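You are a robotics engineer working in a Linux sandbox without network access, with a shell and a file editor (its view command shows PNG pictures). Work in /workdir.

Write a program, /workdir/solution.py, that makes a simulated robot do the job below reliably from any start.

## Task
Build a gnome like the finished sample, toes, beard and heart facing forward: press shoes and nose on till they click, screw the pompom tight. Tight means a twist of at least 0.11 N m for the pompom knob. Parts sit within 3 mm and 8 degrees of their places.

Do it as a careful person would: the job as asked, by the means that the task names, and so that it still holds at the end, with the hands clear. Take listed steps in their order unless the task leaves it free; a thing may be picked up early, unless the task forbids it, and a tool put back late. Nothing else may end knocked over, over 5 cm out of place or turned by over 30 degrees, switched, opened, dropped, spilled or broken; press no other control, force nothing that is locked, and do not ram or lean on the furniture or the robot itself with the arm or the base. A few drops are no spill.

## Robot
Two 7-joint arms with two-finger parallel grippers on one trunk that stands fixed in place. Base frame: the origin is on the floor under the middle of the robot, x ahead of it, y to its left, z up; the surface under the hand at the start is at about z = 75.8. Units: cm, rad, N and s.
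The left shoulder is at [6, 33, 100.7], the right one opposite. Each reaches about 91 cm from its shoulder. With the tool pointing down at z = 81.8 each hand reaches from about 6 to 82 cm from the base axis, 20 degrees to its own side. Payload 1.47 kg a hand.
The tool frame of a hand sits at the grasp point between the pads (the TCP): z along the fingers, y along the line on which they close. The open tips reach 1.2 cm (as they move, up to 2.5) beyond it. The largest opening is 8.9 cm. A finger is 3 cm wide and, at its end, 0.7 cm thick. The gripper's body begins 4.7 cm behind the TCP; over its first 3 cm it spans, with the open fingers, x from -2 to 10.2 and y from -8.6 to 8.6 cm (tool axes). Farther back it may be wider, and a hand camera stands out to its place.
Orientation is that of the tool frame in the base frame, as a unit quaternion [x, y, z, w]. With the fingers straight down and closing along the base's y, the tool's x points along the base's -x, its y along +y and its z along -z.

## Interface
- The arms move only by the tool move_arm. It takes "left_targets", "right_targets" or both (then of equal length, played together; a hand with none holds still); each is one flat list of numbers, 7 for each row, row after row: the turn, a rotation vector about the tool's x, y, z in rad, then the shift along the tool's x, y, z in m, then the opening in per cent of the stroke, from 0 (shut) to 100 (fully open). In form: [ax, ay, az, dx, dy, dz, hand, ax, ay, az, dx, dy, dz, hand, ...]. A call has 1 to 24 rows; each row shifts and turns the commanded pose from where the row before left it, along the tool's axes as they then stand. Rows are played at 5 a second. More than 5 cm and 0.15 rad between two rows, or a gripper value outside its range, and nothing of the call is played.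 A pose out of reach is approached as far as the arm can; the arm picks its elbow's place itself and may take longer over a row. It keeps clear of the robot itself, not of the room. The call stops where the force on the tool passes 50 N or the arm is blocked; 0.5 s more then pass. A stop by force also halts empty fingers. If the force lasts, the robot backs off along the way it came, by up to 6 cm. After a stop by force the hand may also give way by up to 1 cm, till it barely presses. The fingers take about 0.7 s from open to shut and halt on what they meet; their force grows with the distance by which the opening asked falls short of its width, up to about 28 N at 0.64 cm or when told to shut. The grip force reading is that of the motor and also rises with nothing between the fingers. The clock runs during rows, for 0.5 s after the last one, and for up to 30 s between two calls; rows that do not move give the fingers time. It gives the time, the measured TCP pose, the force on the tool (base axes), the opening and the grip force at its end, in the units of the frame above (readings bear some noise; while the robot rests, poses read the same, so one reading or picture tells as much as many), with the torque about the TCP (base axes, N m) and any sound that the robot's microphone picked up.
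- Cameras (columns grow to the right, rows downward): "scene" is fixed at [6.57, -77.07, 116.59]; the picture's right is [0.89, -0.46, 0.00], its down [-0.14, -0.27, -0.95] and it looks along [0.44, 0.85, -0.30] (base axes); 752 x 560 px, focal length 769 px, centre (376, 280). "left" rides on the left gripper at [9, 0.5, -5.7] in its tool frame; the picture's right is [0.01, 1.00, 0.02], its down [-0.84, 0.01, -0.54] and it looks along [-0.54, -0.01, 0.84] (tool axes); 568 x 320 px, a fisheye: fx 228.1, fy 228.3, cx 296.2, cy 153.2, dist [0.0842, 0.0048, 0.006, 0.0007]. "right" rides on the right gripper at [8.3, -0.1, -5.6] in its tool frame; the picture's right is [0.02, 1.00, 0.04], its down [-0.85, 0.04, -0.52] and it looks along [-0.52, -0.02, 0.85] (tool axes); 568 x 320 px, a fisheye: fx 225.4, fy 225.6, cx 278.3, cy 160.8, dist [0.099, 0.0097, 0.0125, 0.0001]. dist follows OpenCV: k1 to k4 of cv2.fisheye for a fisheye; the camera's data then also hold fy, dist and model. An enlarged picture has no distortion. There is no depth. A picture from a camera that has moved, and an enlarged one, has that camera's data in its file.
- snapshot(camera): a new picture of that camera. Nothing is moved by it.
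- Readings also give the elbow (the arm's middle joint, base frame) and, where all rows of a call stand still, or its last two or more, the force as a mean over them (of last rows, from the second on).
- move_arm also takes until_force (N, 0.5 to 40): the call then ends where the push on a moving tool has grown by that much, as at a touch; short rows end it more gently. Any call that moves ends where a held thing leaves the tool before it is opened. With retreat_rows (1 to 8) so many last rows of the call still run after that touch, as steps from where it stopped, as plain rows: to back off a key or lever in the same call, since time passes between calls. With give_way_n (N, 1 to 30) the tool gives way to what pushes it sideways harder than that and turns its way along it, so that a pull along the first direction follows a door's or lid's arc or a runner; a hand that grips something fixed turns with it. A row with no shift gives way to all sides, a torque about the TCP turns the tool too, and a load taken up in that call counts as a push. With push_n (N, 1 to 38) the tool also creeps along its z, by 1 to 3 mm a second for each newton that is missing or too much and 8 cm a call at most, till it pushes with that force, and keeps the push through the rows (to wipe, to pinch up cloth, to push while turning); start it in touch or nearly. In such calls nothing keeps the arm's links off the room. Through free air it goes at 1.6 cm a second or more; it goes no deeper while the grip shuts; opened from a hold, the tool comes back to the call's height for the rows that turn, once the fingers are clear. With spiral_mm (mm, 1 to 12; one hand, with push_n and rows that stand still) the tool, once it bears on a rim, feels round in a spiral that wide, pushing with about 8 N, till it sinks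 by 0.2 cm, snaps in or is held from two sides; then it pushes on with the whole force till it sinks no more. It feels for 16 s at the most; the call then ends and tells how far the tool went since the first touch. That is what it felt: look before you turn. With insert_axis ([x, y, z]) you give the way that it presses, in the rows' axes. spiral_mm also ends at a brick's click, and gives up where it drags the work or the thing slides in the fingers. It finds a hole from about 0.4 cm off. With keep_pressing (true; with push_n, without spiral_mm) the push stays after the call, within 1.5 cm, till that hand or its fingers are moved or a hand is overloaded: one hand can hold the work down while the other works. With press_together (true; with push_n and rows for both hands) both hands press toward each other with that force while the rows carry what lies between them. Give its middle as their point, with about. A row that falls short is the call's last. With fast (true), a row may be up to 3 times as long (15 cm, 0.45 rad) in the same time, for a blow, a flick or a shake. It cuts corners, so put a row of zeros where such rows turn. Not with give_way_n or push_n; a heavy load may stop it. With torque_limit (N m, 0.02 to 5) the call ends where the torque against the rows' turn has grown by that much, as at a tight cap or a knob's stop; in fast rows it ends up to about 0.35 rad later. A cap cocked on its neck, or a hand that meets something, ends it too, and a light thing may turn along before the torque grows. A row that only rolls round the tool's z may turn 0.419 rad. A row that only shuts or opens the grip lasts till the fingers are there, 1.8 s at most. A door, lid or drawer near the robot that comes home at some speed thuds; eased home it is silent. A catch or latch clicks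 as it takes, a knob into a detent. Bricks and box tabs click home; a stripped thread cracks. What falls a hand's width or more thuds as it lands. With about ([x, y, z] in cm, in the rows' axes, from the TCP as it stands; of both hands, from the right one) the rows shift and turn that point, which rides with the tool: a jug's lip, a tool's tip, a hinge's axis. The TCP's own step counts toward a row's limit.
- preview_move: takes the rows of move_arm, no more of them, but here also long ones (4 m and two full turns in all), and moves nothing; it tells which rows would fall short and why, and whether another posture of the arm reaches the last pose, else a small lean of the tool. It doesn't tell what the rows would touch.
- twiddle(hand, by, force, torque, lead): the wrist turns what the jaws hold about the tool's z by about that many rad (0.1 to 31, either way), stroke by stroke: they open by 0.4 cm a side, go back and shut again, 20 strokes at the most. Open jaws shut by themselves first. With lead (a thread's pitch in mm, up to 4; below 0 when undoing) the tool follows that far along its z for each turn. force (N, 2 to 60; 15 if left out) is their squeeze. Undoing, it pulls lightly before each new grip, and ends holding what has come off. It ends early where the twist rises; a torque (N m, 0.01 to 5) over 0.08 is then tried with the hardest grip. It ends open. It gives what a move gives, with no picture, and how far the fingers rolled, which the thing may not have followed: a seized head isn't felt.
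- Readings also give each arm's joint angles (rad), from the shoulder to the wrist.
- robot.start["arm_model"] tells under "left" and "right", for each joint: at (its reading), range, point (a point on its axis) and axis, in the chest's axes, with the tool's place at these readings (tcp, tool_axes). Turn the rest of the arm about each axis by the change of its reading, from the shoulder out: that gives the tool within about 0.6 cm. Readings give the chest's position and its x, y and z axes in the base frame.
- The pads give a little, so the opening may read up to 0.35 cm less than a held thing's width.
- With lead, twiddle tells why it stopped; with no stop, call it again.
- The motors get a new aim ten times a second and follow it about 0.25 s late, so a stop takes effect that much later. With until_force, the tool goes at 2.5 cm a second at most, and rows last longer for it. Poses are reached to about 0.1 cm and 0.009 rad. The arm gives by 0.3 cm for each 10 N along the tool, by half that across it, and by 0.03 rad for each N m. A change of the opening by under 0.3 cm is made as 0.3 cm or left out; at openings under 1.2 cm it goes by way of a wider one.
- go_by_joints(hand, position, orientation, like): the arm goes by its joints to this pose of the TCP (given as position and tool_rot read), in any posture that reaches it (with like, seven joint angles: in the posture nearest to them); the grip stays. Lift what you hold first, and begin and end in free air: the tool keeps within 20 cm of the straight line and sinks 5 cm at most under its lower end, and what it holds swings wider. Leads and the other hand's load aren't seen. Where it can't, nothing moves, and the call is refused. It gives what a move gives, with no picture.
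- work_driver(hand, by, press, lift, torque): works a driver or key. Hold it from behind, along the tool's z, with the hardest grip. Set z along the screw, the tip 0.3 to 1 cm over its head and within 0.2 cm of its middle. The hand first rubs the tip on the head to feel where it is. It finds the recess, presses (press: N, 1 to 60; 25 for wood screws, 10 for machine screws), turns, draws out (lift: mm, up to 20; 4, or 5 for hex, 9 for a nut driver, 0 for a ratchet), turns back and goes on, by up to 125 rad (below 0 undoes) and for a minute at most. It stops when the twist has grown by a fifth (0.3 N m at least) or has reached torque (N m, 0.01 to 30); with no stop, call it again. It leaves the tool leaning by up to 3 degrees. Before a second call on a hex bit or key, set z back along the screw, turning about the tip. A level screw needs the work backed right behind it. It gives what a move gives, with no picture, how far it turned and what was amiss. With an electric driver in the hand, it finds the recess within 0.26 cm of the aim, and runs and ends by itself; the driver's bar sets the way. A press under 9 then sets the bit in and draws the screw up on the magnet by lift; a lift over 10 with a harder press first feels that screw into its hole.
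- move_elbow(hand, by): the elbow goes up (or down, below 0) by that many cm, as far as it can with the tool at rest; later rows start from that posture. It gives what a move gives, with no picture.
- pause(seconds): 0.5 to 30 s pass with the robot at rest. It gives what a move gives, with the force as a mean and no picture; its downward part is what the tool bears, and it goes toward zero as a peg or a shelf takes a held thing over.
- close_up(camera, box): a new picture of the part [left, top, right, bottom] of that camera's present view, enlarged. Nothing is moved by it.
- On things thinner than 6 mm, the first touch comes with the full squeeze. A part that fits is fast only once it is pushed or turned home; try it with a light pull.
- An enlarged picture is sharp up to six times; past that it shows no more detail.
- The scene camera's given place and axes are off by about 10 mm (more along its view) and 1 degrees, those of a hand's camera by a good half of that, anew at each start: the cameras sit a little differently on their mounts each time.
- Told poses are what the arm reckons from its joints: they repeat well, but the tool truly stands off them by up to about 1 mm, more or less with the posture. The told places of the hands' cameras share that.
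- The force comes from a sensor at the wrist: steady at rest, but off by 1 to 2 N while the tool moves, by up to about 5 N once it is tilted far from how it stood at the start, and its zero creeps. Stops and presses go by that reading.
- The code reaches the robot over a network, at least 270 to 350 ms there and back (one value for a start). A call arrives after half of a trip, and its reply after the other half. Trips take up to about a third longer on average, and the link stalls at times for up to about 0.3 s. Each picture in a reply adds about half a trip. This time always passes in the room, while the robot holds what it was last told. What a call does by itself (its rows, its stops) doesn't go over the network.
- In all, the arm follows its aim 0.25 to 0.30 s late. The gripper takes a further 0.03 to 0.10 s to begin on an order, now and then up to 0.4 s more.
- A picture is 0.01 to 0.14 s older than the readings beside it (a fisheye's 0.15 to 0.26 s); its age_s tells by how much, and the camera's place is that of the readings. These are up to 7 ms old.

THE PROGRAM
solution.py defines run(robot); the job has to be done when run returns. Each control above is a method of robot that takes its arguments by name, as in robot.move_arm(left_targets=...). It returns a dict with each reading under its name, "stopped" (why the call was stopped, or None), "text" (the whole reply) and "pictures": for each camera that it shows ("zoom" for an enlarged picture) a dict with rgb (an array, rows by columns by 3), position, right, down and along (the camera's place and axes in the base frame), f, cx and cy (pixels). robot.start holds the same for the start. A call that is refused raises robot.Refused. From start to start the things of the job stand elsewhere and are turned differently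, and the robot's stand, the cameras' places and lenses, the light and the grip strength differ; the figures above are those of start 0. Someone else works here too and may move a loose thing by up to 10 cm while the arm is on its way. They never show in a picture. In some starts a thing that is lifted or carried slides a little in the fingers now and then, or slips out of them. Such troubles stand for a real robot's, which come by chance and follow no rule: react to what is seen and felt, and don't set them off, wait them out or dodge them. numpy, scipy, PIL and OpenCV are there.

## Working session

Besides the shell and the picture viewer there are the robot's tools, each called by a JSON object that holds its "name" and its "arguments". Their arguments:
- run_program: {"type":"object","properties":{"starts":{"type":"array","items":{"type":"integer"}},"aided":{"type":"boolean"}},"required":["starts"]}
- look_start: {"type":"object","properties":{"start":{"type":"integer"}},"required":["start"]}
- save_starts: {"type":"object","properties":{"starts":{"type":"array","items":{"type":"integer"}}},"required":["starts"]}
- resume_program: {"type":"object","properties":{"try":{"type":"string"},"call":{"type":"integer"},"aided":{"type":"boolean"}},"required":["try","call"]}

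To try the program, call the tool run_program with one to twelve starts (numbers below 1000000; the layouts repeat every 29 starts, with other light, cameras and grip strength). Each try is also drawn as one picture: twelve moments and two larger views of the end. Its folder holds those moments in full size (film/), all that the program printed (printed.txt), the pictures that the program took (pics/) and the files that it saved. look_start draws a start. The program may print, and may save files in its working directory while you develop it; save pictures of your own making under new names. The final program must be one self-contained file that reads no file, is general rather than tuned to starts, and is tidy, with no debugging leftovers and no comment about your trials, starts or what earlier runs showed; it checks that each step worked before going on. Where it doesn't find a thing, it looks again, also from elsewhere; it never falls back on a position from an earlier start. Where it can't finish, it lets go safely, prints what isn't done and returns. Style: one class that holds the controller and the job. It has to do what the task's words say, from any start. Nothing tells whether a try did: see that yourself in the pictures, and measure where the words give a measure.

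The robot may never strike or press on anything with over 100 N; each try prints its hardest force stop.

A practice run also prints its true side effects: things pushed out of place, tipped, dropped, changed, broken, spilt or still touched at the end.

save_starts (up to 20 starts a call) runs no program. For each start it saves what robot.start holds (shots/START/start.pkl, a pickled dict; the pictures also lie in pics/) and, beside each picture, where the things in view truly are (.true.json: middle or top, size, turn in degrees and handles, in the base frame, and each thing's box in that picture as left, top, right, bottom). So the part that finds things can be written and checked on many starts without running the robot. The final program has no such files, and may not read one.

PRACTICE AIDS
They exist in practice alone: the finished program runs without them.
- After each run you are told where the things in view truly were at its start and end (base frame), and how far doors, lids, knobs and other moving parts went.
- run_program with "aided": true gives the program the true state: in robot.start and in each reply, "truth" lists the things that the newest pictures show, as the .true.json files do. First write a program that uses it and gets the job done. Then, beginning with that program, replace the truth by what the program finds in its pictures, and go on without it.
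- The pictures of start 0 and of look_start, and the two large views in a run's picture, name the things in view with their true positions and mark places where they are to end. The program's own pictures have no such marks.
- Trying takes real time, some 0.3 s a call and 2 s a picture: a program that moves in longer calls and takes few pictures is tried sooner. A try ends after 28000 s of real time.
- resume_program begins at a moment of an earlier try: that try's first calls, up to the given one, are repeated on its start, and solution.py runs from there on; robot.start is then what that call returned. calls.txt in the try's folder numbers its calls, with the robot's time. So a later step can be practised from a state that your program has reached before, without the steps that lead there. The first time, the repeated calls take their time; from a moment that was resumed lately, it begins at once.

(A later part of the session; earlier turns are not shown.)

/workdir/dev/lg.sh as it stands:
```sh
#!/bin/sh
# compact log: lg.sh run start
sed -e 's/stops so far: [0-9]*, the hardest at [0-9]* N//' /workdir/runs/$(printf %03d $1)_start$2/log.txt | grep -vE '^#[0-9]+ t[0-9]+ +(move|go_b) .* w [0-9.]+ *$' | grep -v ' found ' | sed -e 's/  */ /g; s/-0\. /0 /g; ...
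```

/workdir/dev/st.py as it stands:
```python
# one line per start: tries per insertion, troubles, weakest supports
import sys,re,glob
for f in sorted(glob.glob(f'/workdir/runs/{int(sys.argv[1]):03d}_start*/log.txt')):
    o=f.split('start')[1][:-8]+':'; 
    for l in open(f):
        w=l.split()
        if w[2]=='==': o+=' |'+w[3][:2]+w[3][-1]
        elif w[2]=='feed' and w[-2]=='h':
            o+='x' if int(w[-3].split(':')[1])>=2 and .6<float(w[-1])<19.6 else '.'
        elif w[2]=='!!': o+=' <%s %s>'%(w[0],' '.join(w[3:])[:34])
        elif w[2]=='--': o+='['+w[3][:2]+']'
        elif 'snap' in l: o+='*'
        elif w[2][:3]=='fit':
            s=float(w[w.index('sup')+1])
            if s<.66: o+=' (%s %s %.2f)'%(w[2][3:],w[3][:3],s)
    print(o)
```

{"name": "run_program", "arguments": {"starts": [342,305,307,310], "aided": true}}

```text
start 342: the program ran to its end; ended at 651 s after 385 calls; force stops 0; side effects: none; picture: runs/031_start342/film.png
truly, at the start (base frame, cm): log slice base middle [49.9, -1.4, 86.3], turned 175.0 degrees; gnome body middle [47.5, -25.2, 78.9], turned 140.0 degrees; gnome beard middle [60.7, 18.3, 81.6], turned -115.0 degrees; gnome hat middle [43.9, -36.5, 80.0], turned 17.0 degrees; heart pick middle [53.0, -16.7, 76.2], turned -77.0 degrees; gnome shoe middle [53.5, -27.4, 76.7], turned -52.0 degrees; gnome shoe middle [42.7, -10.6, 76.7], turned 139.0 degrees; gnome nose middle [61.0, -7.1, 76.6], turned 139.0 degrees; pompom knob middle [50.6, 13.4, 77.0], turned 12.0 degrees; loose rose head middle [70.4, -23.5, 77.8], turned -114.0 degrees; sample sign middle [49.0, 30.2, 77.6], turned -62.0 degrees; small wooden heart middle [68.7, -7.3, 76.5], turned 40.0 degrees; loose rose head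 middle [72.0, -15.1, 77.8], turned -64.0 degrees; finished sample gnome middle [58.9, 35.2, 87.1], turned -77.0 degrees; drying stand middle [59.7, 16.0, 79.7], turned -115.0 degrees; loose rose head middle [75.9, -33.4, 77.8], turned -154.0 degrees
truly, at the end (base frame, cm): log slice base middle [49.9, -1.3, 86.3], turned 175.0 degrees; gnome body middle [50.0, -1.5, 81.1], turned -76.0 degrees; gnome beard middle [60.7, 18.3, 81.6], turned -115.0 degrees; gnome hat middle [43.9, -36.5, 80.0], turned 17.0 degrees; heart pick middle [53.0, -16.7, 76.2], turned -77.0 degrees; gnome shoe middle [48.5, 3.9, 78.9], turned 175.0 degrees; gnome shoe middle [52.5, 3.5, 78.9], turned 175.0 degrees; gnome nose middle [57.5, 19.8, 83.9], turned 65.0 degrees; pompom knob middle [50.6, 13.4, 77.0], turned 12.0 degrees; sample sign middle [49.0, 30.2, 77.6], turned -62.0 degrees; finished sample gnome middle [58.9, 35.2, 87.1], turned -77.0 degrees
truly, parts that move: heat tool switch slides from 0 (shut) to 13 (open) mm: 0 at the start, 0 to 0 on the way, 0 at the end
enough

start 305: the program ran to its end; ended at 707 s after 438 calls; force stops 0; side effects: none; picture: runs/031_start305/film.png
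truly, at the start (base frame, cm): log slice base middle [57.3, -0.9, 87.3], turned 124.0 degrees; gnome body middle [61.4, -23.1, 79.9], turned 34.0 degrees; gnome beard middle [59.0, 19.2, 82.5], turned -73.0 degrees; gnome hat middle [51.7, -24.3, 81.0], turned 176.0 degrees; heart pick middle [46.0, -4.6, 77.2], turned -5.0 degrees; gnome shoe middle [45.0, 20.8, 77.6], turned -23.0 degrees; gnome shoe middle [60.0, -15.8, 77.6], turned 149.0 degrees; gnome nose middle [46.1, 4.5, 77.6], turned 159.0 degrees; pompom knob middle [50.7, 14.6, 77.9], turned 35.0 degrees; sample sign middle [40.6, 31.7, 78.6], turned -76.0 degrees; finished sample gnome middle [52.1, 34.8, 88.1], turned -69.0 degrees; drying stand middle [59.8, 16.8, 80.7], turned -73.0 degrees; loose rose head middle [78.1, -10.8, 78.8], turned -49.0 degrees
truly, at the end (base frame, cm): log slice base middle [57.3, -0.9, 87.3], turned 125.0 degrees; gnome body middle [57.3, -0.9, 82.1], turned -154.0 degrees; gnome beard middle [59.0, 19.2, 82.5], turned -72.0 degrees; gnome hat middle [51.7, -24.3, 81.0], turned 176.0 degrees; heart pick middle [46.0, -4.6, 77.2], turned -5.0 degrees; gnome shoe middle [60.4, 3.6, 79.8], turned 124.0 degrees; gnome shoe middle [62.7, 0.4, 79.8], turned 125.0 degrees; gnome nose middle [55.7, 18.1, 84.9], turned -72.0 degrees; pompom knob middle [50.7, 14.6, 77.9], turned 35.0 degrees; sample sign middle [40.6, 31.7, 78.6], turned -76.0 degrees; finished sample gnome middle [52.1, 34.8, 88.1], turned -69.0 degrees; heat tool switch middle [49.5, 59.7, 82.1], slid to -0.0 (shut 0.0, open 1.3); craft heat tool middle [49.1, 56.8, 79.3], turned -98.0 degrees
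truly, parts that move: heat tool switch slides from 0 (shut) to 13 (open) mm: -0 at the start, -0 to -0 on the way, -0 at the end
enough

start 307: the program ran to its end; ended at 691 s after 403 calls; force stops 0; side effects: none; picture: runs/031_start307/film.png
truly, at the start (base frame, cm): log slice base middle [53.6, -6.9, 87.2], turned -111.0 degrees; gnome body middle [43.5, -33.3, 79.8], turned -77.0 degrees; gnome beard middle [55.0, 11.6, 82.4], turned -93.0 degrees; gnome hat middle [57.3, -17.9, 80.9], turned -49.0 degrees; heart pick middle [42.3, 6.4, 77.1], turned -15.0 degrees; gnome shoe middle [41.0, -14.9, 77.5], turned 129.0 degrees; gnome shoe middle [35.5, -24.0, 77.5], turned 19.0 degrees; gnome nose middle [43.1, -18.6, 77.5], turned -25.0 degrees; pompom knob middle [46.4, 20.5, 77.8], turned -8.0 degrees; sample sign middle [42.9, 29.7, 78.5], turned -89.0 degrees; drying stand middle [55.0, 9.1, 80.6], turned -93.0 degrees; finished sample gnome middle [58.6, 32.9, 88.0], turned -84.0 degrees; loose rose head middle [65.6, -26.2, 78.7], turned -118.0 degrees; small wooden heart middle [65.7, -9.2, 77.4], turned 60.0 degrees; loose rose head middle [67.8, -17.9, 78.7], turned -68.0 degrees
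truly, at the end (base frame, cm): log slice base middle [53.7, -6.9, 87.2], turned -111.0 degrees; gnome body middle [53.9, -6.9, 82.0], turned 171.0 degrees; gnome beard middle [55.0, 11.5, 82.4], turned -90.0 degrees; gnome hat middle [57.3, -17.9, 80.9], turned -49.0 degrees; heart pick middle [42.3, 6.4, 77.1], turned -15.0 degrees; gnome shoe middle [49.7, -3.1, 79.7], turned -111.0 degrees; gnome shoe middle [48.2, -6.8, 79.7], turned -111.0 degrees; gnome nose middle [51.5, 11.5, 84.8], turned 90.0 degrees; pompom knob middle [46.4, 20.5, 77.8], turned -8.0 degrees; sample sign middle [42.9, 29.7, 78.5], turned -89.0 degrees; spare floral wire middle [52.2, -51.3, 76.7]; finished sample gnome middle [58.6, 32.9, 88.0], turned -84.0 degrees
truly, parts that move: heat tool switch slides from 0 (shut) to 13 (open) mm: -0 at the start, -0 to -0 on the way, -0 at the end
enough

start 310: the program ran to its end; ended at 1826 s after 902 calls; force stops 0; side effects: none; picture: runs/031_start310/film.png
truly, at the start (base frame, cm): log slice base middle [48.9, 6.8, 86.9], turned 0.0 degrees; gnome body middle [48.0, -17.6, 79.5], turned -62.0 degrees; gnome beard middle [46.3, 32.4, 82.2], turned -63.0 degrees; gnome hat middle [49.6, -7.7, 80.6], turned 115.0 degrees; heart pick middle [34.0, 30.5, 76.8], turned -76.0 degrees; gnome shoe middle [37.0, 2.1, 77.3], turned 103.0 degrees; gnome shoe middle [36.6, 6.2, 77.3], turned -85.0 degrees; gnome nose middle [38.4, 13.2, 77.2], turned -156.0 degrees; pompom knob middle [36.2, 19.4, 77.6], turned 97.0 degrees; finished sample gnome middle [40.5, 45.8, 87.7], turned -61.0 degrees; drying stand middle [46.9, 30.0, 80.3], turned -78.0 degrees; loose rose head middle [67.8, -9.3, 78.4], turned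 -126.0 degrees; pliers middle [55.4, 35.0, 77.3], turned 108.0 degrees; small wooden heart middle [65.3, 10.5, 77.1], turned 92.0 degrees; heat tool switch middle [37.4, 67.0, 81.7], slid to -0.0 (shut 0.0, open 1.3); sample sign middle [27.1, 39.2, 78.2], turned -76.0 degrees
truly, at the end (base frame, cm): log slice base middle [48.9, 6.8, 86.9], turned 1.0 degrees; gnome body middle [48.0, -17.6, 79.5], turned -62.0 degrees; gnome beard middle [46.3, 32.4, 82.2], turned -63.0 degrees; gnome hat middle [49.6, -7.7, 80.6], turned 115.0 degrees; heart pick middle [34.0, 30.5, 76.8], turned -76.0 degrees; gnome shoe middle [50.9, 1.8, 79.5], turned -2.0 degrees; gnome shoe middle [37.3, 6.7, 77.3], turned -90.0 degrees; gnome nose middle [38.4, 13.2, 77.2], turned -156.0 degrees; pompom knob middle [36.2, 19.4, 77.6], turned 97.0 degrees; finished sample gnome middle [40.5, 45.8, 87.7], turned -61.0 degrees; sample sign middle [27.1, 39.2, 78.2], turned -76.0 degrees; heat tool switch middle [37.4, 67.0, 81.7], slid to -0.0 (shut 0.0, open 1.3); craft heat tool middle [36.2, 64.3, 78.9], turned -112.0 degrees; drying stand middle [46.9, 30.0, 80.3], turned -78.0 degrees; pliers middle [55.4, 35.0, 77.3], turned 108.0 degrees
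truly, parts that move: heat tool switch slides from 0 (shut) to 13 (open) mm: -0 at the start, -0 to -0 on the way, -0 at the end; brown arrow turns from -1 (shut) to 13 (open) degrees: 0 at the start, 0 to 0 on the way, 0 at the end
shoe1: the shoe slipped out
shoe1: cannot find: shoe1
shoe1: cannot find: shoe1
not done: shoe1, shoe2, body, nose, beard, heart, hat, pompom
```

```bash
cd /workdir/dev; for s in 342 305 307; do echo "-- $s"; ./lg.sh 31 $s | grep -A4 -B1 shoulder | grep -E 'shoulder|feed|snap' | sed -E 's/ t[0-9]+//; s/ [lr] \[[^]]*\]//; s/tw [-0-9.]+ //' | cut -c1-130; done; python st.py 31; ./lg.sh 31 310 | sed -n 3,26p | cut -c1-170
```

```text
-- 342
#116 feed 0.04:2 0.06:6 h 0.08
#121 shoulder F [0.1, -0.3, -0.3] w 2.31
#126 move F [-3.1, -2.6, 17.1] w 2.31 heard: snap
#126 feed 0.01:3 0.02:9 0.02:13 0.03:17 0.12:17 h -0.03
#187 feed 0.07:2 0.09:5 h 0.13
#192 shoulder F [0.5, -0.1, -0.3] w 2.24
#196 move F [-3.2, 2.4, 16.3] w 2.24 heard: snap
#196 feed 0.02:5 0.03:9 0.04:15 0.14:17 h 0.01
#335 feed 0.09:2 0.11:6 h 0.07
#340 shoulder F [1.8, -2.7, 5.0] w 1.47
#344 move F [4.3, -6.2, 19.1] w 1.52 heard: snap
#344 feed 0.02:5 0.04:8 0.09:12 0.19:14 h -0.10
-- 305
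#149 feed 0.15:1 0.16:3 h 0.09
#154 shoulder F [0.7, 0.5, 0.6] w 2.28
#160 move F [-3.4, 2.9, 22.9] w 2.28 heard: snap
#160 feed 0.00:3 0.01:8 0.02:12 0.02:16 0.03:19 0.14:22 h -0.04
#226 feed 0.15:0 0.21:2 0.21:4 h 0.04
#233 shoulder F [0.9, 0.3, 0.5] w 2.23
#239 move F [-2.2, 2.4, 21.1] w 2.28 heard: snap
#239 feed 0.02:5 0.02:8 0.03:11 0.03:15 0.04:19 0.13:21 h -0.08
#386 feed 0.14:2 0.16:6 h 0.17
#391 shoulder F [0.7, -0.1, 2.1] w 1.68
#394 move F [-2.9, 2.1, 10.6] w 1.79 heard: snap
#394 feed 0.02:4 0.13:7 0.27:9 h -0.02
-- 307
#115 feed 0.11:0 0.13:3 h 0.09
#119 shoulder F [0.1, -0.2, 0.2] w 2.29
#122 move F [-1.9, -2.0, 11.9] w 2.29 heard: snap
#122 feed 0.02:5 0.03:11 0.13:12 h -0.03
#187 feed 0.10:-0 0.13:3 h 0.07
#191 shoulder F [0.2, 0.0, 0.1] w 2.29
#196 move F [-4.8, -3.4, 21.3] w 2.29 heard: snap
#196 feed 0.02:5 0.02:9 0.03:12 0.04:18 0.14:21 h -0.05
#347 feed 0.23:-0 0.31:1 0.33:3 h 0.02
#351 shoulder F [-0.4, 2.2, 1.7] w 1.47
#356 move F [-2.6, 7.8, 15.9] w 1.52 heard: snap
#356 feed 0.02:5 0.04:7 0.11:11 0.19:14 0.32:15 h -0.14
305: |sh1x[wa]x..*. |sh2 (22 bas 0.00)..*. |boy.. |noe...*.[se]. |bed
307: |sh1..*. |sh2 (12 bod 0.00) (17 bas 0.00)..*. |boy.. |noe. (41 bas 0.00)..*.[se]. |bed
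310: |sh1 (5 bas 0.00)..*. <#129 the shoe slipped out>[ex][ex][ex][ex][ex][ex][ex][ex][ex][ex][ex][ex][ex][ex][ex][ex][ex][ex]
342: |sh1..*. |sh2 (17 bas 0.00)..*. |boy.. |noe...*.[se]. |bed
#77 t131 == shoe1
#86 t176 fit0 shoe1 None [36.38 1.96 76.24] 12.6 d [-0.05 -0.05 0.03] [0 0 -0.2] sup 0.96 len 29 err [0 0 -0.] -0
#91 t184 grip r [36.65 1.99 79.13] F [-0.1, -0.5, 0.0] tw -0.01 w 2.43 G 26.6 tilt -7
#92 t184 fit1 shoe1 right [36.35 1.95 76.22] 12.5 d [-0.02 0 -0.02] [0 0.2 -0.1] sup 0.99 len 10 err [0 0 -0.] -0
#97 t196 fit2 shoe1 right [50.83 2.24 84.46] -90.6 d [-0.03 -0.01 -0.05] [-0.4 -1.6 -0.9] sup 0.96 len 10 err [-0.1 0 0] -1
#102 t202 fit3 base None [48.77 6.94 76.21] -89.9 d [-0.03 -0.06 -0.07] [0 0 -0.2] sup 0.97 len 42 err [-0.1 0.1 0] 0
#106 t206 fit4 shoe1 right [50.75 2.38 80.1] -89.6 d [0.02 -0.01 -0.02] [-0.2 -0.8 0.2] sup 0.91 len 15 err [0 0 0.1] 0
#106 t206 fit5 base None [48.77 6.94 76.21] -89.9 d [0 0 0.] [0 0 -0.] sup 0.00 len 0 err [-0.1 0.1 0] 0
#114 t216 feed 0.10:0 0.33:0 0.52:-0 0.73:-0 0.91:-0 h 0.27
#115 t216 fit6 shoe1 right [50.79 2.35 78.67] -90.0 d [-0.02 -0.01 0] [-0.1 0.1 -0.3] sup 0.91 len 10 err [0 0.1 0] -0
#118 t220 feed 0.07:2 0.09:5 h 0.19
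#122 t226 shoulder r [50.87 1.94 82.61] F [0.5, -0.8, 3.6] tw 0.00 w 1.95
#128 t233 move r [50.9 1.94 82.33] F [-2.8, -4.1, 23.4] tw -0.01 w 2.21 heard: snap
#128 t233 feed 0.17:2 0.17:7 0.18:11 0.18:14 0.20:17 0.28:20 h -0.07
#129 t235 move r [50.86 1.89 82.36] F [0.2, -0.4, -0.6] tw -0.00 w 2.24 stopped in row 2 (right hand): the held thing left the tool; the commanded pose is now the measure
#129 t235 !! the shoe slipped out
#165 t292 tour left edge 58 table 76.22
#198 t344 tour right edge 66 table 76.22
#198 t344 fit7 base None [48.89 6.98 76.31] -89.2 d [-0.04 0.12 0.1] [0.1 0 0.7] sup 0.87 len 96 err [0 0.2 0.1] -0
#198 t344 fit8 sample None [40.58 46.18 76.33] -151.1 d [-0.06 0 0.01] [0 0.2 -0.2] sup 0.90 len 99 err [0 0.4 0.1] -0
#198 t344 fit9 hat None [49.58 -7.7 76.29] 0.0 d [0 0 0.01] [0.1 0 0] sup 0.98 len 176 err [0 0 0.1]
#198 t344 fit10 body None [47.98 -17.54 76.23] -0.0 d [0 -0.01 0.01] [-0.1 0 0] sup 0.92 len 177 err [0 0.1 0]
#198 t344 fit11 beard None [46.79 32.69 83.13] -152.7 d [0.01 0.01 0.05] [0.1 -0.1 -0.1] sup 0.79 len 194 err [0 0 0.1] 0
#198 t344 fit12 heart None [39.74 31.94 76.88] 89.9 d [-0.04 0.03 0.01] [0.2 0.1 -0.3] sup 0.96 len 133 err [0 0 0.1] -104
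```

```bash
cd /workdir/dev && wc -l *.py && sed -n 1,420p job.py
```

```text
   108 aid.py
   217 core.py
   124 det.py
    27 drop.py
     1 drops.py
   414 e1.py
    21 e2.py
   283 e3.py
    31 e5.py
   222 e6.py
    48 e7.py
    17 e8.py
     4 ed.py
   147 geo.py
  1045 job.py
    87 ld.py
    16 mini.py
    12 mkreplay.py
    16 mkres.py
    64 mock.py
     5 rundev.py
    16 st.py
     1 stop.py
    15 t_carve.py
    23 t_col.py
    22 t_det.py
     6 t_dev.py
    27 t_id.py
    36 t_meet.py
    17 t_plan.py
    15 t_refit.py
     6 t_refit2.py
    25 t_right.py
    11 t_route.py
     3 t_s.py
    38 t_shape.py
    13 t_shape2.py
    25 t_sup.py
    22 t_sup2.py
   178 vis.py
    10 x1.py
    22 x2.py
    15 x3.py
     2 x4.py
    23 x5.py
  3480 total
LEVER = np.array([55, 55, 35, 45, 25, 28, 12])
LEAN_BACK = np.array([0, -0.3, 0, 0, 0, 0, 0])
TOUR = [(-20, 36, -45, 30, 0), (-22, 12, 35, 42, 0), (-11, 2, 100, 10, 10), (-13, 12, 165, 0, 0),
        (8, 10, 180, 5, -15), (8, 34, 200, 8, 15), (-14, 38, 190, 0, 0), (-8, 28, 265, 22, -10)]
THINGS = ("base", "sample", "hat", "body", "beard", "heart", "pompom", "nose", "shoe1", "shoe2", "stand")
CLICKING = {"shoe1", "shoe2", "nose"}
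FEELING = [yawed(137.5 * k) @ (0.095 * k ** 0.5, 0, 0) for k in range(14)]
SPARE = 1.8
SHOULDER = 1.33
TIGHT = 0.16
OFF_HEART = backed(4.5)
OFF_SEAT = backed(7)
OFF_TABLE = backed(5, 3)
ON_BACK = [frame(rotation=turn([0, -rad(pitch), 0])) @ frame((2.8, 0, -rim)) for pitch, rim in ((65, 0.2), (90, 1.3))]
UPRIGHT = {"beard": (0.6, 0, 0.8), "heart": (-1, 0, 0)}
Reach = namedtuple("Reach", "cost hand grasp pose way joints before", defaults=[None] * 4)

def cheapest(reaches):
    return min(reaches, key=lambda reach: reach.cost, default=None)

def holds(grasps, hands=HANDS):
    return [Reach(grasp.cost, hand, grasp) for hand in hands for grasp in grasps]

def host(name):
    return "beard" if name == "nose" else "base"

class Trouble(Exception):
    """A step did not go as planned."""

class OutOfReach(Trouble):
    """An arm did not get to where it was sent."""

class Lost(Trouble):
    """A thing is nowhere to be seen."""

class Refusal(Trouble):
    """The robot refused a call."""

class GnomeBuilder:
    def __init__(self, robot):
        self.robot, self.state = robot, robot.start
        self.arm = {hand: read_arm(robot.start, hand) for hand in HANDS}
        self.aim = {hand: self.tool(hand) for hand in HANDS}
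        self.exit = dict(self.aim)
        self.opening = dict.fromkeys(HANDS, FULL)
        self.lens = {hand: robot.start["pictures"][hand] for hand in HANDS}
        self.mount = {hand: inverse(self.tool(hand)) @ told_pose(self.lens[hand]) for hand in HANDS}
        self.fix, self.edge, self.chance = {}, {}, np.random.default_rng(0)
        self.table = self.floor = TABLE
        self.parent = dict.fromkeys(THINGS)
        self.local = dict.fromkeys(THINGS, NOWHERE)
        self.clutter, self.bench, self.watcher = np.zeros((0, 3)), None, None
        self.faults, self.surveyed, self.snags = Counter(), False, {hand: [] for hand in HANDS}
        self.swell, self.clicks, self.clicked, self.done = {}, 0, set(), set()

    # ---- what is where

    def tool(self, hand):
        return frame(self.state[hand + "_position"], Rotation.from_quat(self.state[hand + "_tool_rot"]).as_matrix())

    def joints(self, hand):
        return np.array(self.state[hand + "_joint angles"])

    def width(self, hand):
        return self.state[hand + "_grip_width"]

    def force(self, hand):
        return np.array(self.state[hand + "_contact_force"])

    def twist(self, hand):
        return -self.tool(hand)[:3, 2] @ self.state[hand + "_ft_torque"]

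    def pads(self, hand):
        """The tool's frame, moved to where the fingers hold things."""
        return self.tool(hand) @ frame((0, 0, fingertip(self.width(hand)) - 0.8))

    def pose(self, name):
        if name is None or name in HANDS:
            return self.tool(name) if name else np.eye(4)
        return self.pose(self.parent[name]) @ self.local[name]

    def attach(self, name, parent, pose=None):
        self.local[name] = inverse(self.pose(parent)) @ (self.pose(name) if pose is None else pose)
        self.parent[name] = parent

    def missing(self):
        return [name for name in THINGS if kind(name) in LOOKS and self.parent[name] is None and np.allclose(self.local[name], NOWHERE)]

    def family(self, name):
        """The thing and all that rides on it."""
        return [name] + [member for child in THINGS if self.parent[child] == name for member in self.family(child)]

    def load(self, hand):
        return self.family(hand)[1:]

    def others(self, *names):
        return [thing for thing in THINGS if not any(thing in self.family(name) for name in names)]

    def pieces(self, names, origin=None):
        back = inverse(self.pose(origin))
        return [moved(piece, back @ self.pose(name)) for name in names for piece in SHAPES[kind(name)]]

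    def solids(self, names):
        return self.pieces(names) + [moved(piece, self.pose(name)) for name in names for piece in BULK.get(name, [])]

    def surface(self, names, origin=None):
        back = inverse(self.pose(origin))
        return np.vstack([np.zeros((0, 3))] + [carry(back @ self.pose(name), SKINS[kind(name)]) for name in names])

    def obstacles(self, *without):
        return cKDTree(np.vstack([self.clutter, self.surface(self.others(*without))]))

    def seat(self, name):
        return self.pose(host(name)) @ SEATS[name]

    def seated(self, name):
        """The right pose for the part that is nearest to its present one."""
        off, period = inverse(self.seat(name)) @ self.pose(name), 360 / SYMMETRY[kind(name)]
        return self.seat(name) @ frame(rotation=yawed(yaw_of(off) if period < 90 else period * round(yaw_of(off) / period)))

    def height(self, name):
        """How far the part is short of its seat."""
        return (inverse(self.seat(name)) @ self.pose(name))[2, 3]

    def engaged(self, name):
        """Whether the part is on its peg or rod, or in its hole."""
        if name not in SEATS:
            return False
        x, y, height = (inverse(self.seat(name)) @ self.pose(name))[:3, 3]
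        return np.hypot(x, y) < 0.7 and -1 < height < ENTRIES[kind(name)] - 0.3

    def fallen(self, name):
        return self.parent[name] is None and kind(name) in ROLLING_GRASPS and self.pose(name)[2, 2] < 0.94

    def on_stand(self, name):
        return name == "beard" and self.parent[name] is None and self.pose(name)[2, 3] > self.table + 6

    def holding(self, name, pose):
        """The tool pose that brings the held part to that pose."""
        return pose @ inverse(self.local[name])

    # ---- moving

    def call(self, control, **arguments):
        try:
            self.state = getattr(self.robot, control)(**arguments)
        except self.robot.Refused as refusal:
            raise Refusal(refusal)
        self.clicks += "snap" in str(self.state.get("heard"))
        return self.state["stopped"]

    def check_grips(self):
        for hand in HANDS:
            if self.load(hand) and (self.width(hand) < 0.25 or "(%s hand): the held thing left" % hand in str(self.state["stopped"])):
                name = self.load(hand)[0]
                self.attach(name, None, NOWHERE)
                raise Trouble("the %s slipped out" % kind(name))

    def play(self, hand, rows, goal, rest=1, **options):
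        """Plays rows that lead to the goal; tells whether a limit among the options ended them."""
        rows, stopped = [[*row, 100 * self.opening[hand] / FULL] for row in rows + [[0] * 6] * rest], None
        while rows and not stopped:
            stopped = self.call("move_arm", **{hand + "_targets": np.ravel(rows[:24]).tolist()}, **options)
            del rows[:24]
        short = np.linalg.norm((goal - self.tool(hand))[:3, 3]) > 0.8 + 0.15 * np.linalg.norm(self.force(hand))
        self.aim[hand] = self.tool(hand) if stopped or short or "push_n" in options else goal
        if stopped:
            self.aim[OTHER[hand]] = self.tool(OTHER[hand])
        self.check_grips()
        if short and not stopped:
            self.snags[hand].append(self.joints(hand))
        if (stopped or short) and not options:
            raise Trouble(stopped) if stopped else OutOfReach("the %s arm falls short" % hand)
        return bool(stopped or short)

    def move(self, hand, goal, step=2.5, **options):
        """A straight move of the tool."""
        begin = self.aim[hand]
        shift, twist = (goal - begin)[:3, 3] @ begin[:3, :3], turn_of(begin[:3, :3].T @ goal[:3, :3])
        count = int(np.ceil(max(np.linalg.norm(shift) / step, np.linalg.norm(twist) / 0.12, 1e-6)))
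        return self.play(hand, [[*twist / count, *shift / count / 100 @ turn(twist * k / count)] for k in range(count)], goal, **options)

    def settle(self, hand, goal):
        """Moves to the goal and works off what the joints fall short by, at the held part if there is one."""
        point = self.local[self.load(hand)[0]][:3, 3] if self.load(hand) else np.zeros(3)
        self.glide(hand, goal)
        for _ in range(3):
            miss = carry(goal, point) - carry(self.tool(hand), point)
            if np.linalg.norm(miss) < 0.06:
                break
            self.move(hand, shifted(self.aim[hand], 0.7 * miss))

    def glide(self, hand, goal):
        """A straight move that gives up when the hand keeps meeting something."""
        if all(self.move(hand, goal, step=1, rest=0, until_force=limit) for limit in (8, 8, 11, 15)):
            self.snags[hand].append(self.joints(hand))
            raise Trouble("something is in the %s hand's way" % hand)

    def feed(self, hand, goal, limit, step=0.2):
        """Steps toward the goal, giving way sideways, till the push reaches the limit or a click is heard; gives the push."""
        begin, zero, clicks = self.aim[hand], self.force(hand), self.clicks
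        way, aside = (goal - begin)[:3, 3], np.zeros(3)
        for share in np.linspace(0, 1, 2 + int(np.linalg.norm(way) / step))[1:]:
            self.move(hand, shifted(begin, share * way + aside), rest=0)
            push = (zero - self.force(hand)) @ unit(way)
            if push > limit or self.clicks > clicks:
                break
            aside = np.clip(aside + 0.025 * (self.force(hand) - zero + push * unit(way)), -0.4, 0.4)
        return push

    def ease(self, hand):
        """Stops pushing."""
        self.move(hand, frame(self.tool(hand)[:3, 3], self.aim[hand][:3, :3]))

    def grip(self, hand, opening):
        self.opening[hand] = min(opening, FULL)
        self.play(hand, [], self.aim[hand])
        return self.width(hand)

    def posed(self, hand, joints):
        """The tool's poses in these postures, with the hand (7) and the arm as rough balls."""
        tools, points, axes = forward(self.arm[hand], joints)
        return tools, np.concatenate([place_balls(tools, ROUGH_HAND), arm_balls(tools, points, axes, self.arm[hand].side)], 1)

    def body_gap(self, hand, balls):
        """The least gap from the posed arm to the other arm, and from its hand to its own upper arm."""
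        neighbour = self.posed(OTHER[hand], self.joints(OTHER[hand]))[1][0]
        neighbour[19:22, 3] += 5.5
        return np.minimum(ball_gap(balls, neighbour), ball_gap(balls[:, :7], balls[:, 19:]))

    def clearance(self, hand, joints, tree):
        """The least gap between the arm, with what it holds, and all else, in each posture."""
        tools, balls = self.posed(hand, joints)
        load = thinned(self.surface(self.load(hand), hand), 1.0)
        fine = np.vstack([*hand_balls(round(self.width(hand), 1)), np.c_[load, np.full(len(load), 0.3)]])
        return np.minimum(room(np.concatenate([place_balls(tools, fine), balls[:, 7:19]], 1), tree, self.floor), self.body_gap(hand, balls))

    def clear_to(self, hand, goal):
        """Whether the short straight way to the goal is free and within reach."""
        (joints,), (reached,) = solve_joints(self.arm[hand], goal[None], [self.joints(hand)], 12)
        gaps = self.clearance(hand, np.linspace(self.joints(hand), joints, 4), self.obstacles(hand))
        return reached and comfort(self.arm[hand], joints) > 0.03 and gaps.min() > min(gaps[0] - 0.2, 1.2)

    def route(self, hand, goal):
        """Joint-space way points to the goal posture that keep clear of everything."""
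        arm, here, tree = self.arm[hand], self.joints(hand), self.obstacles(hand)
        ends = np.array([here, goal])
        gaps = self.clearance(hand, ends, tree) - 0.3

        def clear(way, margin):
            path = np.vstack([np.linspace(a, b, 2 + int(np.abs((b - a) * LEVER).sum() / margin)) for a, b in zip(way, way[1:])])
            gone = np.cumsum(np.r_[0, np.abs(np.diff(path, axis=0) * LEVER).sum(1)]) * margin / 50
            need = np.minimum(np.minimum(gaps[0] + gone, gaps[1] + gone[-1] - gone), margin)
            return all((self.clearance(hand, path[::skip], tree) >= need[::skip]).all() for skip in (12, 4, 1))

        lifted = solve_joints(arm, backed(6, 10)(forward(arm, ends)[0]), ends, 8)[0]
        low = np.maximum(arm.low + 0.1, [-9, -1.05, -9, -9, -9, -9, -9])
        for near, margin in ((ends, 2.5), (lifted, 2.5), (lifted, 1.2)):
            ways = []
            for scale in np.linspace(0.15, 1.1, 400):
                vias = near + self.chance.uniform(0, 0.35, (2, 1)) * (near[::-1] - near) + scale * self.chance.normal(LEAN_BACK, 0.2, (2, 7))
                ways.append([here, *np.clip(vias, low, arm.high - 0.1), goal])
            lengths = np.linalg.norm(np.diff(forward(arm, np.vstack(ways))[0][:, :3, 3].reshape(-1, 4, 3), axis=1), axis=2)
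            lengths += 0.3 * np.linalg.norm(np.diff(ways, axis=1) * LEVER, axis=2)
            for way in [ends] + [ways[k] for k in lengths.sum(1).argsort()]:
                if clear(way, margin):
                    return way
        raise Trouble("no clear way for the %s arm" % hand)

    def travel(self, hand, goal, posture=None):
        """Goes through free air to the goal, in a posture like the given one."""
        arm, self.watcher = self.arm[hand], None
        (posture,), (reached,) = posture_for(arm, goal[None]) if posture is None else solve_joints(arm, goal[None], [posture], 15)
        if not reached:
            raise Trouble("out of the %s arm's reach" % hand)
        way = self.route(hand, posture)
        hops = [q for a, b in zip(way, way[1:]) for q in np.linspace(a, b, 2 + int(np.abs((b - a) * LEVER).sum() / 90))[1:]]
        for pose, joints in zip([*forward(arm, np.array(hops))[0][:-1], goal], hops):
            try:
                self.hop(hand, pose, joints)
            finally:
                self.exit[hand] = self.aim[hand]

    def hop(self, hand, pose, joints):
        """One leg of a route; where the robot will not go by its joints, the hand feels its way along the same line."""
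        try:
            stopped = self.call("go_by_joints", hand=hand, position=pose[:3, 3].tolist(), like=joints.tolist(),
                                orientation=Rotation.from_matrix(pose[:3, :3]).as_quat().tolist())
        except Refusal:
            for via in [*forward(self.arm[hand], np.linspace(self.joints(hand), joints, 5)[1:-1])[0], pose]:
                self.glide(hand, via)
            return
        self.aim[hand] = self.tool(hand) if stopped else pose
        self.check_grips()
        if stopped:
            raise Trouble(stopped)

    def withdraw(self, hand):
        """Takes the hand back to free air the way it came."""
        try:
            if np.linalg.norm((self.aim[hand] - self.tool(hand))[:3, 3]) > 0.5:
                self.ease(hand)
            if not np.allclose(self.aim[hand], self.exit[hand]):
                self.move(hand, self.exit[hand], step=1.2, rest=0)
        except OutOfReach:
            self.exit[hand] = self.aim[hand]

    def park(self, hand):
        side = self.arm[hand].side
        rest = frame([30, 44 * side, self.table + 36], pointing(-90 * side))
        self.withdraw(hand)
        if np.linalg.norm(self.tool(hand) - rest) > 2:
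            self.travel(hand, rest)

    # ---- looking

    def blockers(self, hand):
        """What of the robot may hide something from the hand's camera."""
        other = OTHER[hand]
        links = map(ball_blocker, self.posed(other, self.joints(other))[1][0, 7:20])
        return [*hand_blockers(self.tool(hand), self.width(hand))[6:], *hand_blockers(self.tool(other), self.width(other)), *links]

    def picture(self, hand, middle, half):
        """An enlarged picture of a square of the hand camera's view."""
        shot = self.robot.close_up(camera=hand, box=np.r_[middle - half, middle + half].tolist())["pictures"]["zoom"]
        pose = told_pose(shot) @ self.fix.get(hand, np.eye(4))
        return View(shot["rgb"], pose, shot["f"], np.array([shot["cx"], shot["cy"]]) - 0.5, self.blockers(hand))

    def look(self, hand, points, margin):
        """An enlarged picture that holds the points with that margin, as far as the lens sees."""
        lens, camera = self.lens[hand], self.tool(hand) @ self.mount[hand] @ self.fix[hand]
        local = carry(inverse(camera), points)
        angle = np.arctan2(np.hypot(local[:, 0], local[:, 1]), local[:, 2])
        bent = angle * np.polyval([*lens["dist"][::-1], 1], angle ** 2)
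        pixels = unit(local[:, :2]) * bent[:, None] * lens["f"] + [lens["cx"], lens["cy"]]
        pad, size = lens["f"] * margin / np.linalg.norm(local, axis=1, keepdims=True), np.array(lens["rgb"].shape[1::-1])
        low, high = np.clip((pixels - pad).min(0), 0, size), np.clip((pixels + pad).max(0), 0, size)
        half = np.clip((high - low).max() / 2, 35, 150)
        return self.picture(hand, np.clip((low + high) / 2, half, size - half), half)

    def look_twice(self, hand, name):
        """Pictures of the thing from either side of where the hand is, as far as there is room."""
        middle, points, views = self.aim[hand], self.surface(self.family(name)), []
        depth = carry(inverse(middle), points)[:, 2]
        points = points[depth > min(-2, np.median(depth))]
        for stand in [stand if self.clear_to(hand, stand) else middle for stand in (middle @ frame((0, -3, 0)), middle @ frame((0, 3, 0)))]:
            self.move(hand, stand)
            views.append(self.look(hand, points, 1.5))
        self.move(hand, middle, rest=0)
        return views

    def look_together(self, hand, points, margin):
        """The hand's picture of the points, and the other hand's if it is watching."""
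        views = [self.look(hand, points, margin)]
        if self.watcher is not None:
            view = self.look(OTHER[hand], points, margin)
            views.append(view._replace(pose=shifted(view.pose, self.watcher)))
        return views

    def watch(self, hand, names, points, headings, elevation=40):
        """Takes the empty hand to where it sees these points of the things, if it can along one of the headings."""
        covers, tools, costs = self.solids(self.others(*names)) + self.blockers(hand)[8:], [], []
        for heading, slant, distance in product(range(0, 360, 20), (65, 50, 35, 15), (22, 30, 40)):
            eye, rotation = points.mean(0) - distance * pointing(heading, slant)[:, 2], pointing(heading, slant - 42)
            aside = min(abs((heading - wanted + 180) % 360 - 180) for wanted in headings)
            tools.append(frame(eye - rotation @ self.mount[hand][:3, 3], rotation))
            unseen = hidden(eye, points, covers) | (unit(points - eye) @ pointing(heading, slant - 5)[:, 2] < 0.9)
            costs.append(8 * unseen.mean() + aside / 25 + abs(90 - slant - elevation) / 25 + distance / 25)
        awkward, joints = self.run_cost(hand, np.array(tools), np.array(tools), FULL, self.obstacles())
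        balls = self.posed(hand, joints)[1]
        costs = costs + awkward + 4 * penalty(self.body_gap(hand, balls) - 6, 5) + 4 * penalty(room(balls[:, :19], self.obstacles(), self.floor) - 1, 4)
        if costs.min() == np.inf:
            raise Trouble("the %s hand gets no sight of the %s" % (hand, kind(names[0])))
        self.grip(hand, FULL)
        self.travel(hand, tools[costs.argmin()], joints[costs.argmin()])
        self.move(hand, self.aim[hand], rest=0)

    def post_watcher(self, name):
        """Has the free hand watch the held part from the side, with its camera placed against the part."""
        holder = self.parent[name]
        hand, pads = OTHER[holder], self.pads(holder)
        across = yaw_of(pads @ frame(rotation=yawed(90)))
        self.watch(hand, [name], carry(self.pose(name), np.outer([-0.5, -0.3, 0, 0.5, SKINS[kind(name)][:, 2].max()], UP)), [across, across + 180], 30)
        fit = self.refine(name, [self.look(hand, self.surface(self.family(name)), 1.5)], [0.04] * 3 + [0.2] * 3 + [0.01], pads)
        if fit.support > 0.6:
            self.watcher = (pads - fit.pose @ inverse(self.pose(name)) @ pads)[:3, 3]

    def covered(self, views, name):
        """The views with all else as what may hide the thing."""
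        others = self.solids(self.others(name, *self.missing())) + [moved(piece, self.pose("heart")) for piece in BULK["heart"]]
        return [view._replace(covers=view.covers + others) for view in views]

    def refine(self, name, views, spread, about, swell=0.0, guesses=()):
        """Fits the thing to the views near where it is thought to be; if it is not there, farther off and near the guesses."""
        shape, views = self.pieces(self.family(name), name), self.covered(views, name)
        best, guesses = fit_pose(shape, self.pose(name), views, spread, about, swell), chain([self.pose(name)], guesses)
        while best.support < 0.78 and (guess := next(guesses, None)) is not None:
            fit = fit_pose(shape, guess, views, np.r_[2.5 * np.array(spread[:6]), spread[6]], about, swell)
            best = fit if fit.support > best.support + 0.07 else best
        return best

    def turned_round(self, name, views):
        """Yields the likeliest pose of a part that may have turned on its seat."""
        if self.parent[name] == "base" and SYMMETRY[kind(name)] < 3:
            poses = [self.seat(name) @ frame(rotation=yawed(yaw)) for yaw in range(0, 360, 6)]
            yield likeliest(self.covered(views, name), self.pieces(self.family(name), name), poses)[0]

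    def measure(self, name, views):
        """Places the thing anew by the views; one that they hardly show stays as it is."""
        turning = 0.001 if SYMMETRY[kind(name)] > 2 and not self.fallen(name) else 0.03 if name == "base" else 0.08
        leaning = 0.02 if self.parent[name] in HANDS or name == "heart" else 0.003
        if name == "base":
            self.attach(name, None, frame(self.pose(name)[:3, 3], yawed(yaw_of(self.pose(name)))))
        about = self.pose(name) if self.parent[name] else frame(self.surface([name]).mean(0))
        fit = self.refine(name, views, [leaning, leaning, turning, 0.3, 0.3, 0.15, 0.01], about, guesses=self.turned_round(name, views))
        if fit.length < 3:
            return
        if fit.support < 0.5:
            raise Trouble("the %s is not where it was" % kind(name))
        self.attach(name, self.parent[name], fit.pose)
```

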